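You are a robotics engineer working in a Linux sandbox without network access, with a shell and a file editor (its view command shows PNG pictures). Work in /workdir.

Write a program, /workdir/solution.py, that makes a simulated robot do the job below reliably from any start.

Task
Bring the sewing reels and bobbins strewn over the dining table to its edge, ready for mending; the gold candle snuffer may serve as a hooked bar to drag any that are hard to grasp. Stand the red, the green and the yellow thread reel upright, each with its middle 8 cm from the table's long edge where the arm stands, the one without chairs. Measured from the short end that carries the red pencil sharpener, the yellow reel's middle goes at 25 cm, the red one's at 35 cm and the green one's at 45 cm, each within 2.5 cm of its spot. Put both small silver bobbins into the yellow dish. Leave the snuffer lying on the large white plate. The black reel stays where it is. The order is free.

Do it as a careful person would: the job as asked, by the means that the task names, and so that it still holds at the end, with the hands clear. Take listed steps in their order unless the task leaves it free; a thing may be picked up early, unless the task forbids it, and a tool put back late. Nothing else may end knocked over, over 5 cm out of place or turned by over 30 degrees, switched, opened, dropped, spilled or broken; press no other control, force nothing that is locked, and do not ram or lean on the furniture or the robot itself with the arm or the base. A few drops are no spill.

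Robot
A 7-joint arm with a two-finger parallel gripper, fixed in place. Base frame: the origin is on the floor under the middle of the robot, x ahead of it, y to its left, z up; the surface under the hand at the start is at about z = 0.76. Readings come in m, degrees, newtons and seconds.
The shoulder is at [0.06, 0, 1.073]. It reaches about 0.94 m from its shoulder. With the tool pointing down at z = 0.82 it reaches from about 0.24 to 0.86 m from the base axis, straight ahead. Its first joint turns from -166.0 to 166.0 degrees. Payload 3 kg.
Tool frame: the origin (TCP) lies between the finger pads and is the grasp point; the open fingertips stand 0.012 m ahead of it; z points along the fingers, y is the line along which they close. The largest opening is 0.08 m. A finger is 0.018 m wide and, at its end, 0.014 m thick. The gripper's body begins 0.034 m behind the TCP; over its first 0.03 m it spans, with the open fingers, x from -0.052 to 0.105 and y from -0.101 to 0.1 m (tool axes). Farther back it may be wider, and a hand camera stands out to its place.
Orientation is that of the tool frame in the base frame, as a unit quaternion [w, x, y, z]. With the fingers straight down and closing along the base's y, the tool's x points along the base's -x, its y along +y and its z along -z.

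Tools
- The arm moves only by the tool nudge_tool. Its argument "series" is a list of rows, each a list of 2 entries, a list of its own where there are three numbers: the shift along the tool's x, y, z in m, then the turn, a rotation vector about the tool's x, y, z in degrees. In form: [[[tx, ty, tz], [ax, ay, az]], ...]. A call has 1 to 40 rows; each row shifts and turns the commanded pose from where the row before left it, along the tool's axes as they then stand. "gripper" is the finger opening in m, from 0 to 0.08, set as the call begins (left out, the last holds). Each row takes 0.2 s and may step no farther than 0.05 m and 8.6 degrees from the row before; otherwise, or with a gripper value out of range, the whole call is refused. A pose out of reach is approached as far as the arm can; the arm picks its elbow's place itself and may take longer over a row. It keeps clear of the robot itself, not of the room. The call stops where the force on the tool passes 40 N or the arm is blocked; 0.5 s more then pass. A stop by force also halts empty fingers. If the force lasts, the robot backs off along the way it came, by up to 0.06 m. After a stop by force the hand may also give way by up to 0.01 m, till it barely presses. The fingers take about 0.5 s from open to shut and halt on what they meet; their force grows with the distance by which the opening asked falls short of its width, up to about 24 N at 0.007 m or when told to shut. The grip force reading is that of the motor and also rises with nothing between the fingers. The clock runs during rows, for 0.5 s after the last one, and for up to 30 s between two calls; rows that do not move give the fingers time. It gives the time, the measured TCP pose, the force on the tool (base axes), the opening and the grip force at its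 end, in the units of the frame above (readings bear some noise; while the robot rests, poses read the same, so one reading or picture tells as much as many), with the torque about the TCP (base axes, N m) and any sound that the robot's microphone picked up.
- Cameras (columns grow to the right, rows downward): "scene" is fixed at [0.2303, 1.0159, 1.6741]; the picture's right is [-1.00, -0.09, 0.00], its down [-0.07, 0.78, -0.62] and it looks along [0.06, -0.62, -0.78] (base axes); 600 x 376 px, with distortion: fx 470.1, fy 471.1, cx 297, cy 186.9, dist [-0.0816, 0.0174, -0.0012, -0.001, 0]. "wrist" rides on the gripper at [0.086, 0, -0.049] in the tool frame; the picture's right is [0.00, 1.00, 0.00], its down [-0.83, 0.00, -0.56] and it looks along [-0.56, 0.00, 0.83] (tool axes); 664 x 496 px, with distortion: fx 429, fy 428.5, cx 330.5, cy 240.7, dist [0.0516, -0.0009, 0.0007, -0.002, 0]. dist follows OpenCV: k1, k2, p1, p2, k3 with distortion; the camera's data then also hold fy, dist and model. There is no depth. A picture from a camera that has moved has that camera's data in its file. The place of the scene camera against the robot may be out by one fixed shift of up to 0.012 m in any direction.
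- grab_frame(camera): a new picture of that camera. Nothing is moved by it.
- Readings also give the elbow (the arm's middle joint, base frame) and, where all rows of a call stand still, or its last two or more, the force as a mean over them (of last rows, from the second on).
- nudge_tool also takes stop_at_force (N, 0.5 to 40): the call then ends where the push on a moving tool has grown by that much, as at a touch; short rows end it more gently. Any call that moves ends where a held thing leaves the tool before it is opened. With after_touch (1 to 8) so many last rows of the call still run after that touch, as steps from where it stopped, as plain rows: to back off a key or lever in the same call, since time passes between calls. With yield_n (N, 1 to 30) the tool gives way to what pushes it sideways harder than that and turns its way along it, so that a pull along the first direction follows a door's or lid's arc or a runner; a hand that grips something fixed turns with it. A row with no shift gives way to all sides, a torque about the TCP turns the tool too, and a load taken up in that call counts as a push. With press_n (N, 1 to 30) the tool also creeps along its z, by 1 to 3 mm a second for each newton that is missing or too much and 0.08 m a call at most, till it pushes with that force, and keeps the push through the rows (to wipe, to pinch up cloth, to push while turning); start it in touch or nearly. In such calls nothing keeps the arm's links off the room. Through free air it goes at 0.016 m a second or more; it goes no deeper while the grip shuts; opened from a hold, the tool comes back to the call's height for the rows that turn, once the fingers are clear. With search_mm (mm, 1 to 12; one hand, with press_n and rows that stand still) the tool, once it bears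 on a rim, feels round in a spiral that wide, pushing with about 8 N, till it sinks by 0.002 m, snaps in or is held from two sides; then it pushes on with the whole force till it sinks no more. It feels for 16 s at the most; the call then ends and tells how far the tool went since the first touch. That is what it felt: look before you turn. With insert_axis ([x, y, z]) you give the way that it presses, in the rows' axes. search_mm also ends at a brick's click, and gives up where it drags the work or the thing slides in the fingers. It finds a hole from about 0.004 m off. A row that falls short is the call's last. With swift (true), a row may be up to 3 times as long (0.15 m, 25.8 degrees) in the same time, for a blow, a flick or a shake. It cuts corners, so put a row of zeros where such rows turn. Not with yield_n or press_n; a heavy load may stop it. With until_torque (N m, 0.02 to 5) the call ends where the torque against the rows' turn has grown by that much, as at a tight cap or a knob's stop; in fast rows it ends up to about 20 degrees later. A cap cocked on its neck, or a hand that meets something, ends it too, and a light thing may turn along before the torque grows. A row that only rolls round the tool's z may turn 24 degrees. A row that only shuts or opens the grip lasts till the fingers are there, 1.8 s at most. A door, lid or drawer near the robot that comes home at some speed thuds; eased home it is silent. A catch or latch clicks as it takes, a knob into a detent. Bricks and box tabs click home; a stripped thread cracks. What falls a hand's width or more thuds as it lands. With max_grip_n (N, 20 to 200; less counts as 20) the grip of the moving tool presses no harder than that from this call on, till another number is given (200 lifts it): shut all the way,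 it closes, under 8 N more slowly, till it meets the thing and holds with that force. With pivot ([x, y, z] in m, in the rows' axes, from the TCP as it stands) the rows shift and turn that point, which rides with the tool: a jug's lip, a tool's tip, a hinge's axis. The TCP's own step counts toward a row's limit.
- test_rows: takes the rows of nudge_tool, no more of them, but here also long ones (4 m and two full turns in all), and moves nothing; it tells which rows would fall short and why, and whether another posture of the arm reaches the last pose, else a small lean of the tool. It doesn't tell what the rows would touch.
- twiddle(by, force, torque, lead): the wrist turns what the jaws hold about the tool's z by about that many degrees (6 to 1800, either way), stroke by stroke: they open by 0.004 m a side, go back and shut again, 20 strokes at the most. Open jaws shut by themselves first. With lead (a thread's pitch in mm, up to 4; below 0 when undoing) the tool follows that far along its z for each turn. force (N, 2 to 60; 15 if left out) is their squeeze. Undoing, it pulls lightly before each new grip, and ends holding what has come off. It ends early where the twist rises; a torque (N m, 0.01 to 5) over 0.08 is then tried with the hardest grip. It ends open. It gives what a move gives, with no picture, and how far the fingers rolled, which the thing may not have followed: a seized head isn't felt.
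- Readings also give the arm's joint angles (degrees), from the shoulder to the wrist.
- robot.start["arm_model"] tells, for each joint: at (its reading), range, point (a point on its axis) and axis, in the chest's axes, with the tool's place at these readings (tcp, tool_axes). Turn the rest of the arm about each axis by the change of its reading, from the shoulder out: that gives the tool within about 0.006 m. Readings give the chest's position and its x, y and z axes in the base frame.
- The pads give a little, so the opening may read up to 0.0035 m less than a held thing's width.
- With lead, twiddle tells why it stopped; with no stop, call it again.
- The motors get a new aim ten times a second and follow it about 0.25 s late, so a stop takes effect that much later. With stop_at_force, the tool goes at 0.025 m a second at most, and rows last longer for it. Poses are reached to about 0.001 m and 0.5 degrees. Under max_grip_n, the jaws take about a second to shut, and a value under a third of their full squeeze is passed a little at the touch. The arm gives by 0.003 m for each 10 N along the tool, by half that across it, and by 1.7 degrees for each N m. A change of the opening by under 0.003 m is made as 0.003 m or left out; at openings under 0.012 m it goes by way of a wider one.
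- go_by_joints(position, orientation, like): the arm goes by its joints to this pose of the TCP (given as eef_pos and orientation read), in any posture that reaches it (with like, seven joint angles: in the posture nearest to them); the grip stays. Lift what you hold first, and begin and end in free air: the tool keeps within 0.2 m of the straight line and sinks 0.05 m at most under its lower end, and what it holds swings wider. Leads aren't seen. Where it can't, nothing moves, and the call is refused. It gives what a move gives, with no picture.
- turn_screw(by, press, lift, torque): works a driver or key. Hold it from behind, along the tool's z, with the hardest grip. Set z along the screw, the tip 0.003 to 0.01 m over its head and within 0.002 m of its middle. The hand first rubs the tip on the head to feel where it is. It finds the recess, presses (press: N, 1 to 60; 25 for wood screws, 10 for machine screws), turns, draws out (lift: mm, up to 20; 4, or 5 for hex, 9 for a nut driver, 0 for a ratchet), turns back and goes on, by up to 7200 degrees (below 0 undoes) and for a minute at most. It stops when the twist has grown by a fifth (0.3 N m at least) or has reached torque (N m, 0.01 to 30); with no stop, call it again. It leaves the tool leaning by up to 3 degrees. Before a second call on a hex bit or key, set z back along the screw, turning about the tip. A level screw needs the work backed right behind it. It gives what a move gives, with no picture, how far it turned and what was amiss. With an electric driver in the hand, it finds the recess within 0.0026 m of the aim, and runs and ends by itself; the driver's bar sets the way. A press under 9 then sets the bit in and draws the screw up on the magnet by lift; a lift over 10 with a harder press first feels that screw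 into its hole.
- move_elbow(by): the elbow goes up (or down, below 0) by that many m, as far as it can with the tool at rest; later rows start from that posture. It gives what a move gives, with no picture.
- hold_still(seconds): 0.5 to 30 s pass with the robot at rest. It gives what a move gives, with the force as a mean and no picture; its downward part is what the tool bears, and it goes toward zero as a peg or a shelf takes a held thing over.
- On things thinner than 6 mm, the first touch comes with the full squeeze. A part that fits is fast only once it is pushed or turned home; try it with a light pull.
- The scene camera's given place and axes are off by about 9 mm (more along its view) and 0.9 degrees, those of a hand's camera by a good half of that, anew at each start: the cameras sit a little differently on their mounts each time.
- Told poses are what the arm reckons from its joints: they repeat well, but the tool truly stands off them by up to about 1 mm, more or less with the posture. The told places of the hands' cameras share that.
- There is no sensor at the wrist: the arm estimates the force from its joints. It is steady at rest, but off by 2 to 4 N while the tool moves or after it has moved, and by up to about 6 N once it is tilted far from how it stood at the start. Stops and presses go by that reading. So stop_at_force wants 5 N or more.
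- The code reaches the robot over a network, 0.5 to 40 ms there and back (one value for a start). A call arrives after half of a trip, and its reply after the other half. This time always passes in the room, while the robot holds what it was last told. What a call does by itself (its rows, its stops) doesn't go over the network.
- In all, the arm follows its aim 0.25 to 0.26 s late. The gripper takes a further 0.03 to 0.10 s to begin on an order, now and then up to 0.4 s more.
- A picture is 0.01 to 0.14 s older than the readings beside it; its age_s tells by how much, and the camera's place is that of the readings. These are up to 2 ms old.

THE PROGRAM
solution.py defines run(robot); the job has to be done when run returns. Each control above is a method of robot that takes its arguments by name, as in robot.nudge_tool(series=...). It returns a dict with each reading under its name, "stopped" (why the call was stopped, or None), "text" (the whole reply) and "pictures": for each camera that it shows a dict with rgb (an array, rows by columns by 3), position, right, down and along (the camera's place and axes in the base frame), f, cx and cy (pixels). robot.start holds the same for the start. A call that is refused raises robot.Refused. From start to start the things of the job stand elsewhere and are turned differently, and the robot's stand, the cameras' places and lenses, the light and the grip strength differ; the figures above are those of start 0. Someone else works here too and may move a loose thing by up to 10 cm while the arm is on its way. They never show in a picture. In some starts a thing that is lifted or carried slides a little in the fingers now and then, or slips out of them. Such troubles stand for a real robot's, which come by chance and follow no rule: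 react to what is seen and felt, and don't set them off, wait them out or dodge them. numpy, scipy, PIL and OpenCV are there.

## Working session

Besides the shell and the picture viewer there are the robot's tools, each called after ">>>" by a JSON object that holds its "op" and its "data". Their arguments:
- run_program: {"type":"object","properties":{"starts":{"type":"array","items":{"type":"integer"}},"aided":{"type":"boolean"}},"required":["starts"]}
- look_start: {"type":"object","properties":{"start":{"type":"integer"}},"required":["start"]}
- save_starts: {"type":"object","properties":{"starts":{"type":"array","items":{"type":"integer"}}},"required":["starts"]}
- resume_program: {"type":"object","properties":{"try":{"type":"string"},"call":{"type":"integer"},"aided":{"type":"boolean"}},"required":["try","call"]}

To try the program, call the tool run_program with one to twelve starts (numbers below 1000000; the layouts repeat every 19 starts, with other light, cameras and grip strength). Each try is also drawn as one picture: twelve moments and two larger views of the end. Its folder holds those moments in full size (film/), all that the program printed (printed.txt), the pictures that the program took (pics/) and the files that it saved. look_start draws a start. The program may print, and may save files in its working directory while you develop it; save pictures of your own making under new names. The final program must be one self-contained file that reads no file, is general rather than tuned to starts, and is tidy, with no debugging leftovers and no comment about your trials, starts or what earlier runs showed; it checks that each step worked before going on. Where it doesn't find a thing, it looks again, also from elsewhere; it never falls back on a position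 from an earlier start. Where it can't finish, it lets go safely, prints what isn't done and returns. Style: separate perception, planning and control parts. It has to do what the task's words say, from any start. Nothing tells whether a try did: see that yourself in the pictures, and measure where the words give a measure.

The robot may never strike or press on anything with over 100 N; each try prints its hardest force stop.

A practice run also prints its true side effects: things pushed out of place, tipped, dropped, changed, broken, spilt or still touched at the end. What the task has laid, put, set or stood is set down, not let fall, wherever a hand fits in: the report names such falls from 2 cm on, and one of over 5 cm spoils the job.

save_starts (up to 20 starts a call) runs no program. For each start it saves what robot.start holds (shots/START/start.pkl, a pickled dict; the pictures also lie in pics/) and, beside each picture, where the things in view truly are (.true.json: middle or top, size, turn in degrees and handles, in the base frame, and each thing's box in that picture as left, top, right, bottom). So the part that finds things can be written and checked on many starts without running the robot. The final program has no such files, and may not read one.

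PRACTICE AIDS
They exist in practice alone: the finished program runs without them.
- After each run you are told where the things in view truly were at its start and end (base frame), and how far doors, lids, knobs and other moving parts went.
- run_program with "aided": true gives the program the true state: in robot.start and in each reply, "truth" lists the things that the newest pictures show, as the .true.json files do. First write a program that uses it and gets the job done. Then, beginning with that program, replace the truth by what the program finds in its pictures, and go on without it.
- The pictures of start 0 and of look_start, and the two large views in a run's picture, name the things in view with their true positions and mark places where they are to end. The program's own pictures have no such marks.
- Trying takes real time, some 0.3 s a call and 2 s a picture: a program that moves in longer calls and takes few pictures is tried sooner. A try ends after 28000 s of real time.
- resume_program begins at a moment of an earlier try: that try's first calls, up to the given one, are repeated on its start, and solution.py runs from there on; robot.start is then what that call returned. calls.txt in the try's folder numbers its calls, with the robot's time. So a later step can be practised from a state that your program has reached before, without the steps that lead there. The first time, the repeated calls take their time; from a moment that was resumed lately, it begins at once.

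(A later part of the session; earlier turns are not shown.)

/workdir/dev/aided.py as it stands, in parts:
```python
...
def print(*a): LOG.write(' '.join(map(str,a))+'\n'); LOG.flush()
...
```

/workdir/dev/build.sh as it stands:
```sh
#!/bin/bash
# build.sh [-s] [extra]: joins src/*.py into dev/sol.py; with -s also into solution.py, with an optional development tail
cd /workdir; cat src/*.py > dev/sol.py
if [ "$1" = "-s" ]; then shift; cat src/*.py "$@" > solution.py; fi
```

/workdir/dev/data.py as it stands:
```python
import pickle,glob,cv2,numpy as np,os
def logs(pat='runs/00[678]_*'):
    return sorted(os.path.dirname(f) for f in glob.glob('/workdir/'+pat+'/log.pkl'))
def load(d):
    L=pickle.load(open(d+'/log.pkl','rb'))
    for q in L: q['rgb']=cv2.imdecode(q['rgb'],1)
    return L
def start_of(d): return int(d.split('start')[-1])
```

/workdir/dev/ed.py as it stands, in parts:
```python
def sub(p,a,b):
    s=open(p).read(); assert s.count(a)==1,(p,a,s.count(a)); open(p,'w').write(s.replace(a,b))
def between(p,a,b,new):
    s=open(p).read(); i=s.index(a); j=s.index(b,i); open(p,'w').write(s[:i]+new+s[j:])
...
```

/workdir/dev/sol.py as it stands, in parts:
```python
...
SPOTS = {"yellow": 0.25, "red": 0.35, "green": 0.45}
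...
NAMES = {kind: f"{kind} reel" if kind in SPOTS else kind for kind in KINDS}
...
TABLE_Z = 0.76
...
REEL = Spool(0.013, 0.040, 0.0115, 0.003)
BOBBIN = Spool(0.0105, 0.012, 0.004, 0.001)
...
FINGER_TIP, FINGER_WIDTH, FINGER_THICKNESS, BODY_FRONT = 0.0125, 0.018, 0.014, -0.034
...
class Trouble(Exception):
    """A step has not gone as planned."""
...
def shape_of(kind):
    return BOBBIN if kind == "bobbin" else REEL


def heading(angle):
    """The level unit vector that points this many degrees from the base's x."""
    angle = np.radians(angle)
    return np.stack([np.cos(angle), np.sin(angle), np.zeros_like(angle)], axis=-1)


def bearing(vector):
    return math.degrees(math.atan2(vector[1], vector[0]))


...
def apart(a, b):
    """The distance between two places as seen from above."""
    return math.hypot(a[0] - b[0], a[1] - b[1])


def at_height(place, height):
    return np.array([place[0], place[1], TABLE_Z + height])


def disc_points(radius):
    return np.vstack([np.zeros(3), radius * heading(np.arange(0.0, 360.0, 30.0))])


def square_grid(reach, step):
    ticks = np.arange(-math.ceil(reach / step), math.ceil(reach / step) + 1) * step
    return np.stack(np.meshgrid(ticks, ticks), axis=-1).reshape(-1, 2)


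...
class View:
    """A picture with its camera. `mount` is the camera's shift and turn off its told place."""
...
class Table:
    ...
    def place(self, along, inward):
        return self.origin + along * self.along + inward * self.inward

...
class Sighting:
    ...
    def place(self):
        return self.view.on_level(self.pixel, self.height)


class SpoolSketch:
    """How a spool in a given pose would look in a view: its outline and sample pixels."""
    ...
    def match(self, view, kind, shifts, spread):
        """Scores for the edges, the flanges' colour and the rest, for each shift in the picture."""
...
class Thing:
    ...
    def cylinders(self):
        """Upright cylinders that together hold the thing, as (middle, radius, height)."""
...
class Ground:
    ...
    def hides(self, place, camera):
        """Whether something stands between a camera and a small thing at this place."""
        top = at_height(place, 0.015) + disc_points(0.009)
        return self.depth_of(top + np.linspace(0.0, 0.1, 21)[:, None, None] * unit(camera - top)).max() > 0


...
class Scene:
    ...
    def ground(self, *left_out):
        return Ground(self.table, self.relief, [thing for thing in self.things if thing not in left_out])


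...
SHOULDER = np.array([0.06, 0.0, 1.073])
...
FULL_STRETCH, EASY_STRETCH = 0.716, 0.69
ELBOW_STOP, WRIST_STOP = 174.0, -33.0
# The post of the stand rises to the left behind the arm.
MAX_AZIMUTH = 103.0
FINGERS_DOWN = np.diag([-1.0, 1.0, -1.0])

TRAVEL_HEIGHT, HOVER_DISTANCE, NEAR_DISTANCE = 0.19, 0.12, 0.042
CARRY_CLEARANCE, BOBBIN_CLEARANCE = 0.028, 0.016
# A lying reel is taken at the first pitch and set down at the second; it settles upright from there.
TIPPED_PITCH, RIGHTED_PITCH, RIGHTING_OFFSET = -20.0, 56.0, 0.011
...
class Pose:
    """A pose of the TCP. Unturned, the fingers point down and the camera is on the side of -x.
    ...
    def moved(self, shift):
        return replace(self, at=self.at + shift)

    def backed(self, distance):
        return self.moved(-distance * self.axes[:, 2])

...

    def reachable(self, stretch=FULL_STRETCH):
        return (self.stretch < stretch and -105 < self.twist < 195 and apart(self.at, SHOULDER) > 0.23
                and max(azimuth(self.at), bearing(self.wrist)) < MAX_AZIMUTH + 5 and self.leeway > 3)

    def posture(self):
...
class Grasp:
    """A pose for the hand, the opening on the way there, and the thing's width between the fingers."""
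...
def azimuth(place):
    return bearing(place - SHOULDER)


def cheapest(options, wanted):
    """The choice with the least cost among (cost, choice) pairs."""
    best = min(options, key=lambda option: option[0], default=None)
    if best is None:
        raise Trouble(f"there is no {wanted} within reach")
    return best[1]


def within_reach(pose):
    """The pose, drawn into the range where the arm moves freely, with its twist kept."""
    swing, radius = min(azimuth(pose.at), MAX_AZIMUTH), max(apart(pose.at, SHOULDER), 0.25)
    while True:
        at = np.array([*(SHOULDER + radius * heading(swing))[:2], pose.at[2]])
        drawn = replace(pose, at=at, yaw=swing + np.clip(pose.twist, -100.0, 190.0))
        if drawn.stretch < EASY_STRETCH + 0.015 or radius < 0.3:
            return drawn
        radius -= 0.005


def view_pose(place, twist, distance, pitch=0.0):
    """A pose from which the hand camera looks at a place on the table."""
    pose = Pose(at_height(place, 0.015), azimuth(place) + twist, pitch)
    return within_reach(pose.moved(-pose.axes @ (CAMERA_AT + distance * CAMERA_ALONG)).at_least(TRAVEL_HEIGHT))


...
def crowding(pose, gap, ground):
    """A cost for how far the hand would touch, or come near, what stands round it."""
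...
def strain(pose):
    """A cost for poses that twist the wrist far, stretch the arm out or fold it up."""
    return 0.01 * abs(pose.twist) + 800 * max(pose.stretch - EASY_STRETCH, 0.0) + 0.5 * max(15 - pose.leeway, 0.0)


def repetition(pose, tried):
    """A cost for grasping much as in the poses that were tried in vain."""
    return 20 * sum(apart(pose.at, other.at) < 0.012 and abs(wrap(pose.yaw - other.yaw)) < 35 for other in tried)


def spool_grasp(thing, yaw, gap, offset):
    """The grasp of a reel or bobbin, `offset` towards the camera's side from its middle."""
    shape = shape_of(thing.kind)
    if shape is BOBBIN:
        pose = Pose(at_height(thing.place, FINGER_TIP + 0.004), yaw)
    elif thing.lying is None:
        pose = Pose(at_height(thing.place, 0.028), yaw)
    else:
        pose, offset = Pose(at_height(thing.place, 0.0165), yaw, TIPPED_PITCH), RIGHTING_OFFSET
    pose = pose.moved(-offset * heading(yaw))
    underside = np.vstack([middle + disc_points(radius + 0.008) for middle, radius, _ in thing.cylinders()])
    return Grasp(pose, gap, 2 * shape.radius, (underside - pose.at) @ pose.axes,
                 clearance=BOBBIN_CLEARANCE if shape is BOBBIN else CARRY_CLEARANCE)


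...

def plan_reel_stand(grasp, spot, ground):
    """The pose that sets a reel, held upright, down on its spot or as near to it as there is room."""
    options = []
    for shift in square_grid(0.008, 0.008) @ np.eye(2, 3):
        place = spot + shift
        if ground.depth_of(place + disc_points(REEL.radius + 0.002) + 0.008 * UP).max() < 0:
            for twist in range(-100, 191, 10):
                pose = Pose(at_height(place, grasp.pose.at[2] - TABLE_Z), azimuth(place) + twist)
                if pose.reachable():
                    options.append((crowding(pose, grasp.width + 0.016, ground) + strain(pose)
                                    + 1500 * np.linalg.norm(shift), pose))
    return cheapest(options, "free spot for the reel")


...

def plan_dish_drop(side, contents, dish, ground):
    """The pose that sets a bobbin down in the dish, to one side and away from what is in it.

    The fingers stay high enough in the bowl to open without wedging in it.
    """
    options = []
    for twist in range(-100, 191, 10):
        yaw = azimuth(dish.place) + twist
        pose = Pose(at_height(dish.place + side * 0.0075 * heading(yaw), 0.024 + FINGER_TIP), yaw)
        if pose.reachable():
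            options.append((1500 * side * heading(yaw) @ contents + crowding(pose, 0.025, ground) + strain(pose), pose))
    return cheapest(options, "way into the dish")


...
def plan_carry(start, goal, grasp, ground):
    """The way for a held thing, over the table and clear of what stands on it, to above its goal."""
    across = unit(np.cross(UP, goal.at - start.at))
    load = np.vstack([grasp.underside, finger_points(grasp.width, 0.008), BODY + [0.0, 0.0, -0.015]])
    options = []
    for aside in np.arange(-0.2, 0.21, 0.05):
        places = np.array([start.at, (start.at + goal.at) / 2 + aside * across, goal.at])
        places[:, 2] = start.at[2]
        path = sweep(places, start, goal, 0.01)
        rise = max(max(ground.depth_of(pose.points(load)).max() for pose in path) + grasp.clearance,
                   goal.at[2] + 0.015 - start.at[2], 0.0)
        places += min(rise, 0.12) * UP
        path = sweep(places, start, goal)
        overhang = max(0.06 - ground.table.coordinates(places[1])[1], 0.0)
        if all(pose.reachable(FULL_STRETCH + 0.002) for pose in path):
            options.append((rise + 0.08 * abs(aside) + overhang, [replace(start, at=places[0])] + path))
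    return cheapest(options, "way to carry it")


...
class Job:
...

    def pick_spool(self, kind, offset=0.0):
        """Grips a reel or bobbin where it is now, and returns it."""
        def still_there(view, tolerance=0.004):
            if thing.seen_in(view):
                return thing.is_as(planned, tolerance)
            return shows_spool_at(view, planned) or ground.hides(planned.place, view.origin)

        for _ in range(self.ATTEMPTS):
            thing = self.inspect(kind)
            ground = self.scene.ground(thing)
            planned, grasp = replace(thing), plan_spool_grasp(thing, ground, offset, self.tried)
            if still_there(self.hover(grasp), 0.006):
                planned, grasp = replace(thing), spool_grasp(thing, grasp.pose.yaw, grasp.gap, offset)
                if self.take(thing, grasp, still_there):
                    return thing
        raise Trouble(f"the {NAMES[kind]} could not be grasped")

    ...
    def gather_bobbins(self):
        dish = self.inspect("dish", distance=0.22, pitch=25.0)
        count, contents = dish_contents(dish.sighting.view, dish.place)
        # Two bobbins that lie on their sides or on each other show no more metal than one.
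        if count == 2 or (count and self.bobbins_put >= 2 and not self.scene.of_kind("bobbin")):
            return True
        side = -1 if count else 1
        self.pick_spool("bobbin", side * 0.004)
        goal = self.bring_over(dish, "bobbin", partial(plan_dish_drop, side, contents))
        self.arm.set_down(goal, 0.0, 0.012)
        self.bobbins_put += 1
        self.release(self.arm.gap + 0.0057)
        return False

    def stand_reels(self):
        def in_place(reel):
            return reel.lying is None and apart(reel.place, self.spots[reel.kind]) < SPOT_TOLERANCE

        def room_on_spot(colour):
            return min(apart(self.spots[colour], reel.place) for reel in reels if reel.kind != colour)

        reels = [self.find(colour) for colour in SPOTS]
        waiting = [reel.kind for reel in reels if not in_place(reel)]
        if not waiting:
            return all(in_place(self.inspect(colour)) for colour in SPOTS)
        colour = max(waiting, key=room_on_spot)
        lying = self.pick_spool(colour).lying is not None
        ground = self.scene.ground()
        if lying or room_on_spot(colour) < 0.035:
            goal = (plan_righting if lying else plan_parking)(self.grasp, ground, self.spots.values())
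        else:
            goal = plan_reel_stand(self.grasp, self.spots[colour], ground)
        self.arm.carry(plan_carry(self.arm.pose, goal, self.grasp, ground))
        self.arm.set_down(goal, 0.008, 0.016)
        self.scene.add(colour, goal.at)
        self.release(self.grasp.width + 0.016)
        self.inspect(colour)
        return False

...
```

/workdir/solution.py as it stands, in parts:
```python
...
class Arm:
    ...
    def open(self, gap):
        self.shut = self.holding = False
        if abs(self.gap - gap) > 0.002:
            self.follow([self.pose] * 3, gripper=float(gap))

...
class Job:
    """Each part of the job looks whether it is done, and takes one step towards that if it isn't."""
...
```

```bash
cd /workdir && dev/build.sh && cd dev && python3 - <<'E'
from sol import *
for pitch in (0,10,20,-20):
  print('pitch',pitch)
  for h in (0.016,0.03,0.06,0.1,0.15,0.19,0.25,0.3,0.4):
    print(h,[ (r,round(Pose(np.array([0.06+r,0,TABLE_Z+h]),0,pitch).leeway)) for r in (0.24,0.26,0.28,0.3,0.32,0.34,0.36,0.4)])
E
cat /tmp/probe.py | head -60; ls runs 2>/dev/null | tail -3; ls ../runs | tail -5; cat ../runs/021*/printed.txt | head -80
```

```text
pitch 0
0.016 [(0.24, -7), (0.26, -3), (0.28, 0), (0.3, 3), (0.32, 6), (0.34, 9), (0.36, 13), (0.4, 20)]
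0.03 [(0.24, -8), (0.26, -5), (0.28, -1), (0.3, 2), (0.32, 5), (0.34, 9), (0.36, 12), (0.4, 19)]
0.06 [(0.24, -10), (0.26, -6), (0.28, -3), (0.3, 1), (0.32, 4), (0.34, 8), (0.36, 11), (0.4, 18)]
0.1 [(0.24, -11), (0.26, -7), (0.28, -4), (0.3, 0), (0.32, 3), (0.34, 7), (0.36, 10), (0.4, 18)]
0.15 [(0.24, -10), (0.26, -6), (0.28, -3), (0.3, 1), (0.32, 4), (0.34, 8), (0.36, 11), (0.4, 18)]
0.19 [(0.24, -7), (0.26, -4), (0.28, 0), (0.3, 3), (0.32, 6), (0.34, 9), (0.36, 13), (0.4, 20)]
0.25 [(0.24, 0), (0.26, 2), (0.28, 5), (0.3, 8), (0.32, 11), (0.34, 14), (0.36, 17), (0.4, 24)]
0.3 [(0.24, 6), (0.26, 8), (0.28, 11), (0.3, 13), (0.32, 16), (0.34, 19), (0.36, 22), (0.4, 28)]
0.4 [(0.24, 21), (0.26, 23), (0.28, 25), (0.3, 27), (0.32, 29), (0.34, 32), (0.36, 34), (0.4, 40)]
pitch 10
0.016 [(0.24, -2), (0.26, 2), (0.28, 5), (0.3, 8), (0.32, 12), (0.34, 15), (0.36, 19), (0.4, 26)]
0.03 [(0.24, -2), (0.26, 1), (0.28, 4), (0.3, 8), (0.32, 11), (0.34, 15), (0.36, 18), (0.4, 25)]
0.06 [(0.24, -4), (0.26, 0), (0.28, 3), (0.3, 7), (0.32, 10), (0.34, 14), (0.36, 17), (0.4, 25)]
0.1 [(0.24, -4), (0.26, -1), (0.28, 3), (0.3, 7), (0.32, 10), (0.34, 14), (0.36, 17), (0.4, 25)]
0.15 [(0.24, -3), (0.26, 1), (0.28, 4), (0.3, 8), (0.32, 11), (0.34, 15), (0.36, 18), (0.4, 25)]
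0.19 [(0.24, 0), (0.26, 3), (0.28, 7), (0.3, 10), (0.32, 13), (0.34, 16), (0.36, 20), (0.4, 27)]
0.25 [(0.24, 6), (0.26, 9), (0.28, 12), (0.3, 15), (0.32, 18), (0.34, 21), (0.36, 24), (0.4, 31)]
0.3 [(0.24, 12), (0.26, 15), (0.28, 17), (0.3, 20), (0.32, 23), (0.34, 26), (0.36, 29), (0.4, 35)]
0.4 [(0.24, 27), (0.26, 29), (0.28, 31), (0.3, 33), (0.32, 36), (0.34, 39), (0.36, 41), (0.4, 47)]
pitch 20
0.016 [(0.24, 5), (0.26, 8), (0.28, 11), (0.3, 15), (0.32, 18), (0.34, 22), (0.36, 26), (0.4, 33)]
0.03 [(0.24, 4), (0.26, 7), (0.28, 11), (0.3, 14), (0.32, 18), (0.34, 22), (0.36, 25), (0.4, 33)]
0.06 [(0.24, 3), (0.26, 7), (0.28, 10), (0.3, 14), (0.32, 17), (0.34, 21), (0.36, 25), (0.4, 32)]
0.1 [(0.24, 3), (0.26, 6), (0.28, 10), (0.3, 13), (0.32, 17), (0.34, 21), (0.36, 24), (0.4, 32)]
0.15 [(0.24, 4), (0.26, 8), (0.28, 11), (0.3, 15), (0.32, 18), (0.34, 22), (0.36, 25), (0.4, 33)]
0.19 [(0.24, 7), (0.26, 10), (0.28, 13), (0.3, 17), (0.32, 20), (0.34, 24), (0.36, 27), (0.4, 35)]
0.25 [(0.24, 12), (0.26, 15), (0.28, 18), (0.3, 21), (0.32, 24), (0.34, 28), (0.36, 31), (0.4, 38)]
0.3 [(0.24, 18), (0.26, 21), (0.28, 23), (0.3, 26), (0.32, 29), (0.34, 33), (0.36, 36), (0.4, 43)]
0.4 [(0.24, 32), (0.26, 34), (0.28, 37), (0.3, 39), (0.32, 42), (0.34, 45), (0.36, 48), (0.4, 55)]
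pitch -20
0.016 [(0.24, -20), (0.26, -15), (0.28, -11), (0.3, -7), (0.32, -4), (0.34, 0), (0.36, 2), (0.4, 8)]
0.03 [(0.24, -16), (0.26, -11), (0.28, -7), (0.3, -5), (0.32, -2), (0.34, 1), (0.36, 4), (0.4, 10)]
0.06 [(0.24, -16), (0.26, -14), (0.28, -11), (0.3, -8), (0.32, -5), (0.34, -1), (0.36, 2), (0.4, 8)]
0.1 [(0.24, -21), (0.26, -18), (0.28, -14), (0.3, -11), (0.32, -7), (0.34, -4), (0.36, 0), (0.4, 7)]
0.15 [(0.24, -24), (0.26, -20), (0.28, -16), (0.3, -12), (0.32, -8), (0.34, -5), (0.36, -1), (0.4, 6)]
0.19 [(0.24, -22), (0.26, -18), (0.28, -14), (0.3, -11), (0.32, -7), (0.34, -4), (0.36, 0), (0.4, 6)]
0.25 [(0.24, -14), (0.26, -11), (0.28, -9), (0.3, -6), (0.32, -3), (0.34, 0), (0.36, 3), (0.4, 9)]
0.3 [(0.24, -6), (0.26, -5), (0.28, -3), (0.3, 0), (0.32, 2), (0.34, 5), (0.36, 8), (0.4, 14)]
0.4 [(0.24, 10), (0.26, 11), (0.28, 12), (0.3, 14), (0.32, 16), (0.34, 18), (0.36, 20), (0.4, 25)]


def run(robot):
    arm = Arm(robot)
    def show(tag): print(tag, np.round(arm.reading['joint angles']).astype(int).tolist(), 'elbow z %.2f' % arm.reading['elbow'][2])
    for r, tw in ((0.28, 0), (0.25, 0), (0.25, 90), (0.22, -60)):
        p = Pose(at_height(SHOULDER + r * heading(40), 0.05), 40 + tw)
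        try:
            arm.swing(Pose(at_height(SHOULDER + 0.36 * heading(40), 0.25), 40))
            arm.travel(p.backed(0.09)); show('r%.2f hover' % r)
            arm.move_straight(p); show('  down')
            arm.move_straight(p.moved(0.04 * UP))
            far = Pose(at_height(SHOULDER + 0.5 * heading(10), 0.09), 10)
            arm.carry([arm.pose] + sweep(np.array([arm.pose.at, far.at]), arm.pose, far)); show('  far')
            arm.carry([arm.pose] + sweep(np.array([arm.pose.at, p.moved(0.04 * UP).at]), arm.pose, p)); show('  back')
        except Trouble as t:
            show('  TROUBLE ' + str(t)[:150])
        arm.rise()
020_start36
020_start37
020_start38
020_start54
021_start0
r0.28 hover [0, -41, 54, 174, 49, 45, -32] elbow z 1.34
  TROUBLE the arm fell short of its goal [0, -40, 54, 174, 49, 44, -32] elbow z 1.34
  TROUBLE a move was refused: it found no way there; nothing moved [40, -29, 0, 157, 0, 52, 0] elbow z 1.39
  TROUBLE the arm fell short of its goal [90, -80, -62, 174, -61, 82, -46] elbow z 1.17
  TROUBLE a move was refused: it found no way there; nothing moved [40, -29, 0, 157, 0, 52, 0] elbow z 1.39
```

```bash
cd /workdir && cat dev/ed.py && cat dev/mkdrop.sh && cat dev/tail.py && cat dev/show.sh && cat dev/rep.py && ls dev
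```

```text
def sub(p,a,b):
    s=open(p).read(); assert s.count(a)==1,(p,a,s.count(a)); open(p,'w').write(s.replace(a,b))
def between(p,a,b,new):
    s=open(p).read(); i=s.index(a); j=s.index(b,i); open(p,'w').write(s[:i]+new+s[j:])
A,B,C,D,E=['/workdir/src/'+n+'.py' for n in 'a_head b_perception c_planning d_control e_job'.split()]
#!/bin/bash
# mkdrop.sh "['lay_snuffer']" "{'snuffer':3}" : dev build that drops things on purpose
cd /workdir; sed "s/= MODE/= $1/; s/(DROPS)/($2)/" dev/drop.py > /tmp/drop.py; dev/build.sh -s dev/tail.py /tmp/drop.py


# ---- development only ----
import pickle, time, traceback
np.set_printoptions(suppress=True, precision=3, linewidth=200)
_F = open('dbg.txt', 'w'); _PICS = []; _JOB = []
def _log(*a):
    t = _JOB[0].arm.reading['time_s'] if _JOB else 0
    _F.write('%6.1f ' % t + ' '.join(map(str, a)) + '\n'); _F.flush()
def _fmt(x):
    if isinstance(x, Pose): return 'Pose(%s yaw%.0f tw%.0f p%.0f r%.0f st%.3f)' % (x.at, x.yaw, x.twist, x.pitch, x.roll, x.stretch)
    if isinstance(x, Grasp): return 'Grasp(%s gap%.3f s%.3f)' % (_fmt(x.pose), x.gap, x.station)
    if isinstance(x, Thing): return '%s%s%s/%.1f' % (x.kind, x.place[:2], '' if x.lying is None else '@%.0f' % x.lying, x.trust)
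    if isinstance(x, list) and x and isinstance(x[0], Pose): return 'path%d z%.3f mid%s' % (len(x), x[0].at[2], x[len(x) // 2].at)
    if isinstance(x, tuple): return ' '.join(map(_fmt, x))
    return str(x)
def _wrap(name):
    f = globals()[name]
    def g(*a, **k):
        t = time.process_time(); r = f(*a, **k); _log('  ', name, _fmt(r), '%.1fs' % (time.process_time() - t)); return r
    globals()[name] = g
for _n in ['plan_spool_grasp', 'plan_reel_stand', 'plan_parking', 'plan_righting', 'plan_dish_drop', 'plan_snuffer_grasp', 'plan_snuffer_rest', 'plan_carry', 'calibrate_mount', 'dish_contents', 'triangulate_snuffer', 'shows_snuffer_at', 'snuffer_roll', 'shows_spool_at', 'plan_snuffer_roll']: _wrap(_n)
def _init(self, *a):
    Exception.__init__(self, *a); _log('TROUBLE', *a, _JOB[0].arm.reading['eef_pos'], _JOB[0].arm.reading['joint angles'], _JOB[0].arm.gap, [f.name for f in traceback.extract_stack()[-7:-1]])
Trouble.__init__ = _init
def _view(self, mount):
    p = dict(self.robot.grab_frame(camera='wrist')['pictures']['wrist']); v = View(p, mount, self.gap); v.n = len(_PICS)
    p['rgb'] = cv2.imencode('.jpg', p['rgb'], [cv2.IMWRITE_JPEG_QUALITY, 98, cv2.IMWRITE_JPEG_SAMPLING_FACTOR, cv2.IMWRITE_JPEG_SAMPLING_FACTOR_444])[1]; p.update(gap=self.gap, tag='/'.join(f.name for f in traceback.extract_stack()[-6:-1]), t=self.reading['time_s'], tcp=self.pose.at); _PICS.append(p)
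    return v
Arm.view = _view
_absorb = Scene.absorb
def _abs(self, view, kinds=KINDS):
    _absorb(self, view, kinds)
    _log('pic', view.n, traceback.extract_stack()[-3].name, ' '.join(_fmt(t) + '(%.2f)' % t.sighting.score for t in self.things if t.seen_in(view)))
Scene.absorb = _abs
_call = Arm.call
def _c(self, control, goal, **k):
    r = _call(self, control, goal, **k)
    if r or control == 'move_elbow' or 'stop_at_force' in k or k.get('gripper') == 0 or abs(self.reading['joint angles'][2]) > 25:
        _log('     ', control, 'touch' if r else '', 'z%.4f goal%.4f' % (self.reading['eef_pos'][2], goal.at[2]), 'gap', self.gap, 'j3', self.reading['joint angles'][2])
    return r
Arm.call = _c
_jinit = Job.__init__
def _ji(self, robot): _jinit(self, robot); _JOB.append(self)
Job.__init__ = _ji
_run = run
def run(robot):
    try: _run(robot)
    except Exception: _log(traceback.format_exc()); raise
    finally:
        j = _JOB[0]; pickle.dump(_PICS, open('log.pkl', 'wb'))
        if j.scene:
            _log('table', j.scene.table, 'spots', j.spots); _log('end', *map(_fmt, j.scene.things), 'pics', len(_PICS))
            pickle.dump(dict(mount=j.mount, table=vars(j.scene.table), heights=j.scene.relief.heights), open('state.pkl', 'wb'))
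#!/bin/bash
# show.sh <run prefix> : the events of the tries, without routine lines
for d in /workdir/runs/$1*; do echo $d; sed -n '/_grasp/,$p' $d/dbg.txt | grep -v "plan_carry\| pic \|nudge_tool  z\|True\|slipped.*_dropping\| table \|go_by_joints  z" | cut -c1-${2:-150} | head -${3:-45}; done
import sys,glob,re; sys.path.insert(0,'/workdir/dev')
from data import *; from truth import frame
np.set_printoptions(suppress=True,precision=1,linewidth=200)
for d in sorted(glob.glob('/workdir/runs/'+sys.argv[1]+'*')):
    s=start_of(d); c,u,v=frame(s)
    try: S=pickle.load(open(d+'/state.pkl','rb'))
    except Exception: print(d,'no state'); continue
    T=S['table']; e=[]
    for a in (.25,.35,.45):
        p=(T['origin']+a*T['along']+.08*T['inward'])[:2]-c; e.append([1000*(p@u-a),1000*(p@v-.08)])
    txt=open(d+'/dbg.txt').read().splitlines()
    print(s,'spot err',np.array(e).ravel(),txt[-1].split()[-1],'pics')
    for l in txt:
        if 'TROUBLE' in l or 'move_elbow' in l or 'False' in l or 'None' in l or 'parking' in l or 'righting' in l: print('    ',l[:230])
aided.py
build.sh
cam.py
crop_snuf.py
data.py
drop.py
ed.py
explib.py
finals.py
good_020.py
m.png
mkdrop.sh
mont.py
rep.py
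scene_0.png
scene_18.png
scene_9.png
show.sh
shows.sh
sol.py
sol_old.py
stats.py
t_cal.py
t_col.py
t_detect.py
t_over.py
t_prof.py
t_relief.py
t_roll.py
t_round.py
t_side.py
t_sn2.py
t_sn3.py
t_sn4.py
t_snuf.py
t_snuf_old.py
t_table.py
tail.py
truth.py
wrist_0.png
wrist_12.png
wrist_18.png
wrist_6.png
```

```bash
cd /workdir && python3 - <<'E'
import sys; sys.path.insert(0,'dev')
from ed import *
sub(C,'''    def reachable(self, stretch=FULL_STRETCH):
        return (self.stretch < stretch and -105 < self.twist < 195 and apart(self.at, SHOULDER) > 0.23
                and max(azimuth(self.at), bearing(self.wrist)) < MAX_AZIMUTH + 5 and self.leeway > 3)
''','''    def reachable(self, stretch=FULL_STRETCH, leeway=EASY_LEEWAY):
        return (self.stretch < stretch and -105 < self.twist < 195 and apart(self.at, SHOULDER) > 0.23
                and max(azimuth(self.at), bearing(self.wrist)) < MAX_AZIMUTH + 5 and self.leeway > leeway)
''')
sub(C,'ELBOW_STOP, WRIST_STOP = 174.0, -33.0\n','ELBOW_STOP, WRIST_STOP, EASY_LEEWAY = 174.0, -33.0, 4.0\n')
sub(C,'# A lying reel is taken','''# The hand leans by this pitch for a reel or bobbin that is too near or too far for upright fingers.
LEANING_PITCH = 18.0
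# A lying reel is taken''')
between(C,'def within_reach','def view_pose','''def within_reach(pose):
    """The pose, drawn into the range where the arm moves freely, with its twist kept."""
    swing, wanted = min(azimuth(pose.at), MAX_AZIMUTH), max(apart(pose.at, SHOULDER), 0.25)
    for radius in wanted + np.array(sorted(np.arange(-160, 41) * 0.005, key=abs)):
        at = np.array([*(SHOULDER + radius * heading(swing))[:2], pose.at[2]])
        drawn = replace(pose, at=at, yaw=swing + np.clip(pose.twist, -100.0, 190.0))
        if radius >= 0.25 and drawn.stretch < EASY_STRETCH + 0.015 and drawn.leeway > EASY_LEEWAY:
            return drawn
    raise Trouble("there is no such pose within reach")


''')
between(C,'def spool_grasp','def plan_reel_stand','''def spool_grasp(thing, yaw, pitch, gap, offset):
    """The grasp of a reel or bobbin, `offset` towards the camera's side from its middle."""
    shape = shape_of(thing.kind)
    if shape is BOBBIN:
        pose = Pose(at_height(thing.place, 0.004), yaw, pitch).backed(FINGER_TIP)
    elif thing.lying is None:
        pose = Pose(at_height(thing.place, 0.028), yaw, pitch)
    else:
        pose, offset = Pose(at_height(thing.place, 0.0165), yaw, pitch), RIGHTING_OFFSET
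    pose = pose.moved(-offset * heading(yaw))
    underside = np.vstack([middle + disc_points(radius + 0.008) for middle, radius, _ in thing.cylinders()])
    return Grasp(pose, gap, 2 * shape.radius, (underside - pose.at) @ pose.axes,
                 clearance=BOBBIN_CLEARANCE if shape is BOBBIN else CARRY_CLEARANCE)


def pitches_for(place):
    """The pitches at which the hand can set a reel or bobbin down at this place."""
    return [pitch for pitch in (0.0, LEANING_PITCH)
            if any(Pose(at_height(place, 0.04), azimuth(place) + twist, pitch).reachable() for twist in (0, 180))]


def plan_spool_grasp(thing, target, ground, offset, tried):
    """The freest grasp that can bring a reel or bobbin to its target; `tried` holds poses tried in vain."""
    if thing.lying is None:
        turns = [(2 * pitch, azimuth(thing.place) + twist, pitch) for twist in TWISTS for pitch in pitches_for(target)]
    elif thing.kind in SPOTS:
        turns = [(0, thing.lying, TIPPED_PITCH), (12, thing.lying + 180, TIPPED_PITCH)]
    else:
        turns = [(2 * pitch, thing.lying + turn, pitch) for turn in (0, 90, 180, 270) for pitch in pitches_for(target)]
    options = []
    for (cost, yaw, pitch), room in product(turns, (0.026, 0.012)):
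        grasp = spool_grasp(thing, yaw, pitch, 2 * shape_of(thing.kind).radius + room, offset)
        if grasp.pose.reachable():
            options.append((cost + crowding(grasp.pose, grasp.gap, ground) + strain(grasp.pose) - 200 * grasp.gap
                            + 3 * ground.hides(thing.place, grasp.pose.backed(NEAR_DISTANCE).camera)
                            + repetition(grasp.pose, tried), grasp))
    return cheapest(options, f"grasp of the {NAMES[thing.kind]}")


''')
sub(C,'FINGERS_DOWN = np.diag([-1.0, 1.0, -1.0])\n','FINGERS_DOWN = np.diag([-1.0, 1.0, -1.0])\nTWISTS = range(-100, 191, 10)\n')
sub(C,'''            for twist in range(-100, 191, 10):
                pose = Pose(at_height(place, grasp.pose.at[2] - TABLE_Z), azimuth(place) + twist)
''','''            for twist in TWISTS:
                pose = Pose(at_height(place, grasp.pose.at[2] - TABLE_Z), azimuth(place) + twist, grasp.pose.pitch)
''')
sub(C,'def plan_dish_drop(side, contents, dish, ground):','def plan_dish_drop(grasp, side, contents, dish, ground):')
sub(C,'''    for twist in range(-100, 191, 10):
        yaw = azimuth(dish.place) + twist
        pose = Pose(at_height(dish.place + side * 0.0075 * heading(yaw), 0.024 + FINGER_TIP), yaw)
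''','''    for twist in TWISTS:
        yaw = azimuth(dish.place) + twist
        pose = Pose(at_height(dish.place + side * 0.0075 * heading(yaw), 0.024), yaw, grasp.pose.pitch).backed(FINGER_TIP)
''')
sub(E,'def pick_spool(self, kind, offset=0.0):','def pick_spool(self, kind, target, offset=0.0):')
sub(E,'plan_spool_grasp(thing, ground, offset, self.tried)','plan_spool_grasp(thing, target, ground, offset, self.tried)')
sub(E,'spool_grasp(thing, grasp.pose.yaw, grasp.gap, offset)','spool_grasp(thing, grasp.pose.yaw, grasp.pose.pitch, grasp.gap, offset)')
sub(E,'self.pick_spool("bobbin", side * 0.004)','self.pick_spool("bobbin", dish.place, side * 0.004)')
sub(E,'partial(plan_dish_drop, side, contents)','partial(plan_dish_drop, self.grasp, side, contents)')
sub(E,'self.pick_spool(colour).lying','self.pick_spool(colour, self.spots[colour]).lying')
sub(C,'pose.reachable(FULL_STRETCH + 0.002)','pose.reachable(FULL_STRETCH + 0.002, 0.0)')
E
cat dev/drop.py; cat dev/stats.py | head -40; cat dev/truth.py; ls shots | head -30
```

```text
# ---- development only: drops held things on purpose to practise the recoveries ----
import random
_MODE = MODE
_carry = Arm.carry; _LEFT = dict(DROPS); _N = [0]
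def _truth(names=('candle snuffer', 'reel of thread', 'bobbin', 'long lighter', 'sweet dish')):
    return ' '.join('%s%s@%.0f/%s' % (t['name'][:4], t['centre'], t.get('yaw', 0), t.get('tilt')) for t in _JOB[0].arm.robot.grab_frame(camera='scene').get('truth', []) if t['name'] in names)
def _dropping(self, path):
    kind = 'bobbin' if 0.017 < self.gap < 0.0215 else 'reel' if self.gap > 0.0215 else 'snuffer'
    callers = [f.name for f in traceback.extract_stack()]
    plain = abs(path[-1].pitch - self.pose.pitch) < 30 and 'right_snuffer' not in callers and 'let_go' not in callers
    if _LEFT.get(kind, 0) > 0 and plain:
        _LEFT[kind] -= 1; _N[0] += 1
        rnd = random.Random(int(1e5 * _JOB[0].arm.robot.start['pictures']['wrist']['f']) + _N[0])
        k = max(1, int(len(path) * rnd.uniform(0.1, 0.4 if kind == 'snuffer' else 0.7))) + 1
        path = [p.moved(0.015 * (kind == 'reel') * UP) for p in path]; self.move_straight(path[0], 0.015)
        if k > 1: self.follow(path[1:k])
        _log('DROP', kind, self.pose.at); self.holding = False
        self.follow(path[k:k + 2], gripper=self.gap + 0.01)
        self.follow([self.pose] * 2, gripper=0.0)
        _log('TRUTH', _truth())
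        raise Trouble('it slipped out of the fingers')
    _carry(self, path)
Arm.carry = _dropping
for _part in ('gather_bobbins', 'stand_reels', 'lay_snuffer'):
    if _part not in _MODE: setattr(Job, _part, lambda self: True)
Job.ROUNDS, Job.STEPS, Job.ATTEMPTS = 1, 14, 6
_view0 = Arm.view
def _limited(self, mount):
    if len(_PICS) > 110: raise RuntimeError('picture budget of the drop test used up')
    return _view0(self, mount)
Arm.view = _limited
import sys,math; sys.path.insert(0,'dev')
from data import *; from cam import project
from truth import frame
np.set_printoptions(suppress=True,precision=2,linewidth=200)
def feats(rgb):
    l=np.log(cv2.GaussianBlur(rgb.astype(np.float32),(0,0),.8)+5); r,g,b=l[...,0],l[...,1],l[...,2]
    f=np.dstack([.4*r+.45*g+.15*b,2*g-r-b,r-b]); w=(f[...,2]>.5)&(abs(f[...,1])<.2); w[370:]=0
    m=np.median(f[w],0); f[...,0]-=m[0]; return f,m
def samp(f,px):
    s=px.shape[:-1]; px=px.reshape(-1,px.shape[-2],2).astype(np.float32)
    return cv2.remap(f,px,None,cv2.INTER_LINEAR,borderValue=(np.nan,)*3).reshape(*s,3)
S={}
ph=np.linspace(0,2*np.pi,32,endpoint=False); ring=np.c_[np.cos(ph),np.sin(ph),0*ph]
for d in logs():
    L=load(d); c0,u,v=frame(start_of(d)); goal={}
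    for q in L:
        if q['tag'] not in('survey','hover reel','hover bobbin','near bobbin','near reel','final','placed bobbin','snuffer view','placed snuffer','hover snuffer'): continue
        f,m=feats(q['rgb']); S.setdefault('woodmed',[]).append(m); f[372:]=np.nan
        X=np.array([[*(c0+a*u+b*v),.76] for a in np.arange(.2,.8,.03) for b in (.02,.06,.1)]); g=samp(f,project(q,X)[None])[0]; S.setdefault('wood',[]).extend(g[np.isfinite(g[:,0])][::5])
        for t in q['truth']:
            if 'centre' not in t: continue
            c=np.array(t['centre']); e=q['position']-c; dist=np.linalg.norm(e)
            if dist>.6 or t.get('tilt',0)>5: continue
            if t['name'] in('reel of thread','bobbin') and c[2]<.785:
                r,h=(.013,.019) if t['name'][0]=='r' else (.0105,.006)
                top=c+[0,0,h]; P=project(q,top+r*ring); pc=project(q,top); n=P-pc; n/=np.linalg.norm(n,axis=1)[:,None]
                if not(30<pc[0]<634 and 30<pc[1]<345): continue
                k=.009*429/dist; g=np.arange(-k,k,1.); sh=np.stack(np.meshgrid(g,g),-1).reshape(-1,1,2)
                D=samp(f,P+sh+1.5*n)-samp(f,P+sh-1.5*n); sc=np.nan_to_num(np.tanh(np.linalg.norm(D*[1,1,.7],axis=-1)/.25)).mean(1); b=sh[sc.argmax()]
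                nm=t['name'][:3]+('D' if .768<c[2]<.775 else '')
                S.setdefault(nm+' top',[]).append(np.nanmedian(samp(f,(project(q,top+.5*r*ring)+b)[None])[0],0))
                S.setdefault(nm+' edge',[]).append([sc.max()]*3)
                if t['name'][0]=='r' and np.linalg.norm(e[:2])>.4*e[2]:
                    m_=np.array([*e[:2],0])/np.linalg.norm(e[:2]); x=np.nanmedian(samp(f,(project(q,c+.0115*m_+np.outer(np.linspace(-.01,.005,6),[0,0,1]))+b)[None])[0],0)
                    if np.isfinite(x[0]): S.setdefault('black' if (c[:2]-c0)@u<.1 else 'red' if x[1]<-.1 else 'green' if x[2]<.55 else 'yellow',[]).append(x)
            for nm,pts in [('sweet dish',.02*ring+[0,0,.018]),('side plate',.07*ring+[0,0,.01]),('school shoe',.03*ring+[0,0,.0]),('shoe brush',.005*ring+[0,0,.015]),('long lighter',None),('candle snuffer',None),('sponge',.015*ring+[0,0,.01])]:
                if t['name']==nm:
                    if pts is None: a=np.radians(t['yaw']); pts=np.array([np.cos(a),np.sin(a),0])*(.09 if nm[0]=='c' else -.07)+.003*ring
                    g=samp(f,project(q,c+pts)[None])[0]; S.setdefault(nm,[]).extend(g[np.isfinite(g[:,0])][::4])
for k,v in S.items():
import json,numpy as np
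def truth(s):
    T={}
    for c in ['scene','wrist']:
        for t in json.load(open(f'/workdir/shots/{s%19}/pics/000_{c}.true.json'))['things']:
            T[(t['name'],tuple(t.get('centre',t.get('top'))))]=t
    return list(T.values())
def frame(s):
    f=[t for t in truth(s) if t['name'].startswith('front')][0]
    a=np.radians(f['yaw']); u=-np.array([np.cos(a),np.sin(a)]); v=np.array([-np.sin(a),np.cos(a)])
    return np.array(f['top'][:2])-.95*u-.135*v,u,v
if __name__=='__main__':
  for s in range(19):
    c,u,v=frame(s); f=lambda p:'(%.2f %.2f)'%((np.array(p[:2])-c)@u,(np.array(p[:2])-c)@v)
    o=f'{s} sh{f([.06,0])} '
    for n in ['reel of thread','bobbin','sweet dish','side plate','candle snuffer']:
        o+=n[:4]+''.join(f(t['centre']) for t in truth(s) if t['name']==n)+' '
    t=[t for t in truth(s) if t['name']=='candle snuffer'][0]; a=np.radians(t['yaw']); d=np.array([np.cos(a),np.sin(a)]); p=np.array(t['centre'][:2])-[.06,0]
    o+='r bell %.3f mid %.3f handle %.3f ang %.0f'%(np.linalg.norm(p+.095*d),np.linalg.norm(p),np.linalg.norm(p-.075*d),np.degrees(np.arccos(d@p/np.linalg.norm(p))))
    print(o)
  import pickle
  for s,px in [(0,(463,160)),(9,(483,192)),(5,(492,172))]:
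    p=pickle.load(open(f'shots/{s}/start.pkl','rb'))['pictures']['scene']
    d=p['along']+p['right']*(px[0]-p['cx'])/p['f']+p['down']*(px[1]-p['cy'])/p['f']
    print(p['position']+d*(.75-p['position'][2])/d[2])
0
1
10
11
12
13
14
15
16
17
18
2
3
4
5
6
7
8
9
```

```bash
cd /workdir && cat > /tmp/lean.py <<'E'

pitches_for = lambda place: [LEANING_PITCH]
Job.lay_snuffer = lambda self: True
E
dev/build.sh -s dev/tail.py /tmp/lean.py && python3 -c "import ast;ast.parse(open('solution.py').read())"
```

```text
(no output)
```

>>> {"op": "run_program", "data": {"starts": [9,3], "aided": true}}

```text
start 9: the program ran to its end; ended at 1707 s after 1395 calls; force stops 0; side effects: none; picture: runs/022_start9/film.png
truly, at the start (base frame, m): reel of thread middle [0.42, 0.256, 0.78], turned 115.0 degrees; front of the dining table top [0.019, 0.394, 0.76], turned -7.0 degrees; reel of thread middle [0.275, 0.461, 0.78], turned -167.0 degrees; reel of thread middle [0.438, 0.393, 0.78], turned -168.0 degrees; bobbin middle [0.378, 0.361, 0.766], turned 6.0 degrees; sweet dish middle [0.287, 0.301, 0.778], turned 45.0 degrees; bobbin middle [0.689, 0.321, 0.766], turned 32.0 degrees; candle snuffer middle [0.525, 0.749, 0.774], turned 7.0 degrees; side plate middle [0.032, 0.406, 0.77], turned -162.0 degrees
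truly, at the end (base frame, m): reel of thread middle [0.42, 0.256, 0.78], turned 115.0 degrees; front of the dining table top [0.019, 0.394, 0.76], turned -7.0 degrees; reel of thread middle [0.275, 0.461, 0.78], turned -167.0 degrees; reel of thread middle [0.438, 0.393, 0.78], turned -168.0 degrees; bobbin middle [0.295, 0.312, 0.77], turned -60.0 degrees; sweet dish middle [0.287, 0.302, 0.778], turned 45.0 degrees; bobbin middle [0.277, 0.292, 0.77], turned 107.0 degrees; candle snuffer middle [0.525, 0.749, 0.774], turned 7.0 degrees; side plate middle [0.032, 0.406, 0.77], turned -162.0 degrees; long lighter middle [0.346, 0.616, 0.77], turned 83.0 degrees; long lighter button middle [0.344, 0.598, 0.784], slid to -0.0 (shut 0.0, open 0.005)
truly, parts that move: tv remote three key slides from 0 (shut) to 2 (open) mm: -0 at the start, -0 to -0 on the way, -0 at the end; tv remote two key slides from 0 (shut) to 2 (open) mm: -0 at the start, -0 to -0 on the way, -0 at the end; tv remote one key slides from 0 (shut) to 2 (open) mm: -0 at the start, -0 to -0 on the way, -0 at the end; calculator equals key slides from 0 (shut) to 2 (open) mm: -0 at the start, -0 to -0 on the way, -0 at the end; calculator back key slides from 0 (shut) to 2 (open) mm: -0 at the start, -0 to -0 on the way, -0 at the end; calculator zero key slides from 0 (shut) to 2 (open) mm: -0 at the start, -0 to -0 on the way, -0 at the end; calculator plus key slides from 0 (shut) to 2 (open) mm: -0 at the start, -0 to -0 on the way, -0 at the end; calculator clear key slides from 0 (shut) to 2 (open) mm: -0 at the start, -0 to -0 on the way, -0 at the end
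Not done: the three reels on their spots (the yellow reel could not be grasped)

start 3: the program ran to its end; ended at 1741 s after 1397 calls; force stops 0; side effects: none; picture: runs/022_start3/film.png
truly, at the start (base frame, m): reel of thread middle [0.656, 0.183, 0.78], turned 166.0 degrees; front of the dining table top [0.214, 0.624, 0.76], turned -47.0 degrees; reel of thread middle [0.549, 0.265, 0.78], turned -114.0 degrees; reel of thread middle [0.519, 0.344, 0.78], turned -50.0 degrees; bobbin middle [0.275, 0.615, 0.766], turned 21.0 degrees; sweet dish middle [0.417, 0.371, 0.778], turned -162.0 degrees; bobbin middle [0.727, 0.119, 0.766], turned 84.0 degrees; candle snuffer middle [0.671, 0.533, 0.774], turned 43.0 degrees; side plate middle [0.109, 0.758, 0.77], turned 70.0 degrees; reel of thread middle [0.825, 0.004, 0.78], turned -47.0 degrees
truly, at the end (base frame, m): reel of thread middle [0.657, 0.08, 0.78], turned -5.0 degrees; front of the dining table top [0.214, 0.624, 0.76], turned -47.0 degrees; reel of thread middle [0.549, 0.265, 0.78], turned -114.0 degrees; reel of thread middle [0.519, 0.344, 0.78], turned -50.0 degrees; bobbin middle [0.426, 0.379, 0.77], turned -3.0 degrees; sweet dish middle [0.418, 0.371, 0.778], turned -162.0 degrees; bobbin middle [0.409, 0.362, 0.77], turned 119.0 degrees; candle snuffer middle [0.671, 0.533, 0.774], turned 43.0 degrees; side plate middle [0.109, 0.758, 0.77], turned 70.0 degrees; sponge middle [0.703, 0.425, 0.776]; long lighter middle [0.607, 0.582, 0.77], turned 43.0 degrees; tin of shoe polish middle [0.785, 0.31, 0.768], turned -47.0 degrees; long lighter button middle [0.595, 0.57, 0.784], slid to -0.0 (shut 0.0, open 0.005)
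truly, parts that move: calculator equals key slides from 0 (shut) to 2 (open) mm: -0 at the start, -0 to -0 on the way, -0 at the end; tv remote channel down key slides from 0 (shut) to 2 (open) mm: -0 at the start, -0 to -0 on the way, -0 at the end; calculator back key slides from 0 (shut) to 2 (open) mm: -0 at the start, -0 to -0 on the way, -0 at the end; tv remote three key slides from 0 (shut) to 2 (open) mm: -0 at the start, -0 to -0 on the way, -0 at the end; tv remote two key slides from 0 (shut) to 2 (open) mm: -0 at the start, -0 to -0 on the way, -0 at the end; tv remote one key slides from 0 (shut) to 2 (open) mm: -0 at the start, -0 to -0 on the way, -0 at the end; calculator zero key slides from 0 (shut) to 2 (open) mm: -0 at the start, -0 to -0 on the way, -0 at the end; calculator clear key slides from 0 (shut) to 2 (open) mm: -0 at the start, -0 to -0 on the way, -0 at the end
Not done: the three reels on their spots (the red reel could not be grasped)
```

```bash
cd /workdir; sed -n '/plan_spool_grasp/,$p' runs/022_start9/dbg.txt | sed -n 25,60p | cut -c1-220
```

```text
 115.1    plan_spool_grasp Grasp(Pose([0.421 0.257 0.788] yaw35 tw0 p18 r0 st0.428) gap0.052 s0.000) 0.0s
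 119.4 pic 26 hover 
 119.4    shows_spool_at False 0.0s
 123.5 pic 27 inspect dish[0.288 0.302]/2.5(0.98) yellow[0.421 0.257]/2.5(0.91)
 123.5    plan_spool_grasp Grasp(Pose([0.421 0.257 0.788] yaw-5 tw-40 p18 r0 st0.414) gap0.052 s0.000) 0.0s
 127.7 pic 28 hover 
 127.7    shows_spool_at False 0.0s
 131.7 pic 29 inspect dish[0.288 0.303]/2.5(0.99) yellow[0.421 0.257]/2.5(0.90)
 131.7    plan_spool_grasp Grasp(Pose([0.421 0.257 0.788] yaw75 tw40 p18 r0 st0.414) gap0.052 s0.000) 0.0s
 135.8 pic 30 hover dish[0.288 0.302]/2.5(0.99) green[0.439 0.394]/2.5(0.86)
 135.8    shows_spool_at False 0.0s
 140.0 pic 31 inspect dish[0.287 0.301]/2.5(0.99) yellow[0.42  0.257]/2.5(0.91)
 140.0    plan_spool_grasp Grasp(Pose([0.42  0.257 0.788] yaw-45 tw-80 p18 r0 st0.379) gap0.052 s0.000) 0.0s
 144.7 pic 32 hover 
 144.7    shows_spool_at False 0.0s
 149.1 pic 33 inspect dish[0.288 0.303]/2.5(0.98) yellow[0.42  0.257]/2.5(0.91)
 149.1    plan_spool_grasp Grasp(Pose([0.42  0.257 0.788] yaw116 tw80 p18 r0 st0.379) gap0.052 s0.000) 0.0s
 153.7 pic 34 hover dish[0.288 0.301]/2.5(0.99)
 153.7    shows_spool_at False 0.0s
 158.3 pic 35 inspect dish[0.287 0.303]/2.5(0.99) yellow[0.421 0.257]/2.5(0.92)
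 158.3    plan_spool_grasp Grasp(Pose([0.421 0.257 0.788] yaw155 tw120 p18 r0 st0.340) gap0.052 s0.000) 0.0s
 164.0 pic 36 hover dish[0.292 0.302]/2.5(0.84) green[0.439 0.393]/2.5(0.81)
 164.0    shows_spool_at False 0.0s
 169.6 pic 37 inspect dish[0.287 0.303]/2.5(0.99) yellow[0.421 0.257]/2.5(0.91)
 169.6    plan_spool_grasp Grasp(Pose([0.421 0.257 0.788] yaw195 tw160 p18 r0 st0.318) gap0.052 s0.000) 0.0s
 176.2 pic 38 hover 
 176.2    shows_spool_at False 0.0s
 182.8 pic 39 inspect dish[0.287 0.302]/2.5(0.99) yellow[0.421 0.257]/2.5(0.91)
 182.8    plan_spool_grasp Grasp(Pose([0.421 0.257 0.788] yaw35 tw0 p18 r0 st0.428) gap0.052 s0.000) 0.0s
 187.1 pic 40 hover 
 187.1    shows_spool_at False 0.0s
 187.1 TROUBLE the yellow reel could not be grasped [0.4506, 0.2788, 0.9015] [33.2, 12.4, 2.3, 127.1, -0.6, 58.7, 0.5] 0.0519 ['run', 'run', 'do', 'pursue', 'stand_reels', 'pick_spool']
 191.2 pic 41 pursue dish[0.287 0.302]/2.5(0.99) green[0.439 0.394]/2.5(0.88) yellow[0.421 0.257]/2.5(0.90)
 192.6 pic 42 inspect dish[0.288 0.302]/2.5(0.98) yellow[0.421 0.257]/2.5(0.91)
 192.6    plan_spool_grasp Grasp(Pose([0.421 0.257 0.788] yaw-5 tw-40 p18 r0 st0.414) gap0.052 s0.000) 0.0s
 196.7 pic 43 hover 
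```

```bash
cd /workdir && cat dev/data.py; python3 - <<'E'
import sys; sys.path.insert(0,'dev')
from sol import *; import pickle
from PIL import Image
L=pickle.load(open('runs/022_start9/log.pkl','rb')); S=pickle.load(open('runs/022_start9/state.pkl','rb'))
ims=[]
for n in (26,28,30,32,34,36):
    p=dict(L[n]); p['rgb']=cv2.imdecode(p['rgb'],1); v=View(p,S['mount'],p['gap']); ims.append(p['rgb'])
    for d in (0,0.006,0.012,0.03):
        sk=SpoolSketch(v,REEL,np.array([.421+d,.257,.76]),None); sh=square_grid(0.003,0.0005)*sk.scale
        e,en,r=sk.match(v,'yellow',sh,max(1.3,0.001*sk.scale)); print(n,d,np.minimum(e,r).max().round(2),np.minimum(e,en).max().round(2),end=' | ')
    print()
Image.fromarray(cv2.resize(np.vstack([np.hstack(ims[:3]),np.hstack(ims[3:])]),None,fx=.5,fy=.5)).save('/tmp/c.png')
E
```

```text
import pickle,glob,cv2,numpy as np,os
def logs(pat='runs/00[678]_*'):
    return sorted(os.path.dirname(f) for f in glob.glob('/workdir/'+pat+'/log.pkl'))
def load(d):
    L=pickle.load(open(d+'/log.pkl','rb'))
    for q in L: q['rgb']=cv2.imdecode(q['rgb'],1)
    return L
def start_of(d): return int(d.split('start')[-1])
26 0 0.0 0.86 | 26 0.006 0.02 0.49 | 26 0.012 0.09 0.26 | 26 0.03 0.0 0.23 | 
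28 0 0.2 0.87 | 28 0.006 0.05 0.42 | 28 0.012 0.06 0.25 | 28 0.03 0.01 0.23 | 
30 0 0.01 0.9 | 30 0.006 0.02 0.4 | 30 0.012 0.01 0.26 | 30 0.03 0.0 0.22 | 
32 0 0.27 0.86 | 32 0.006 0.14 0.47 | 32 0.012 0.05 0.25 | 32 0.03 0.03 0.18 | 
34 0 0.04 0.88 | 34 0.006 0.0 0.4 | 34 0.012 0.02 0.24 | 34 0.03 0.0 0.18 | 
36 0 0.24 0.86 | 36 0.006 0.0 0.52 | 36 0.012 0.0 0.25 | 36 0.03 0.0 0.17 | 
```

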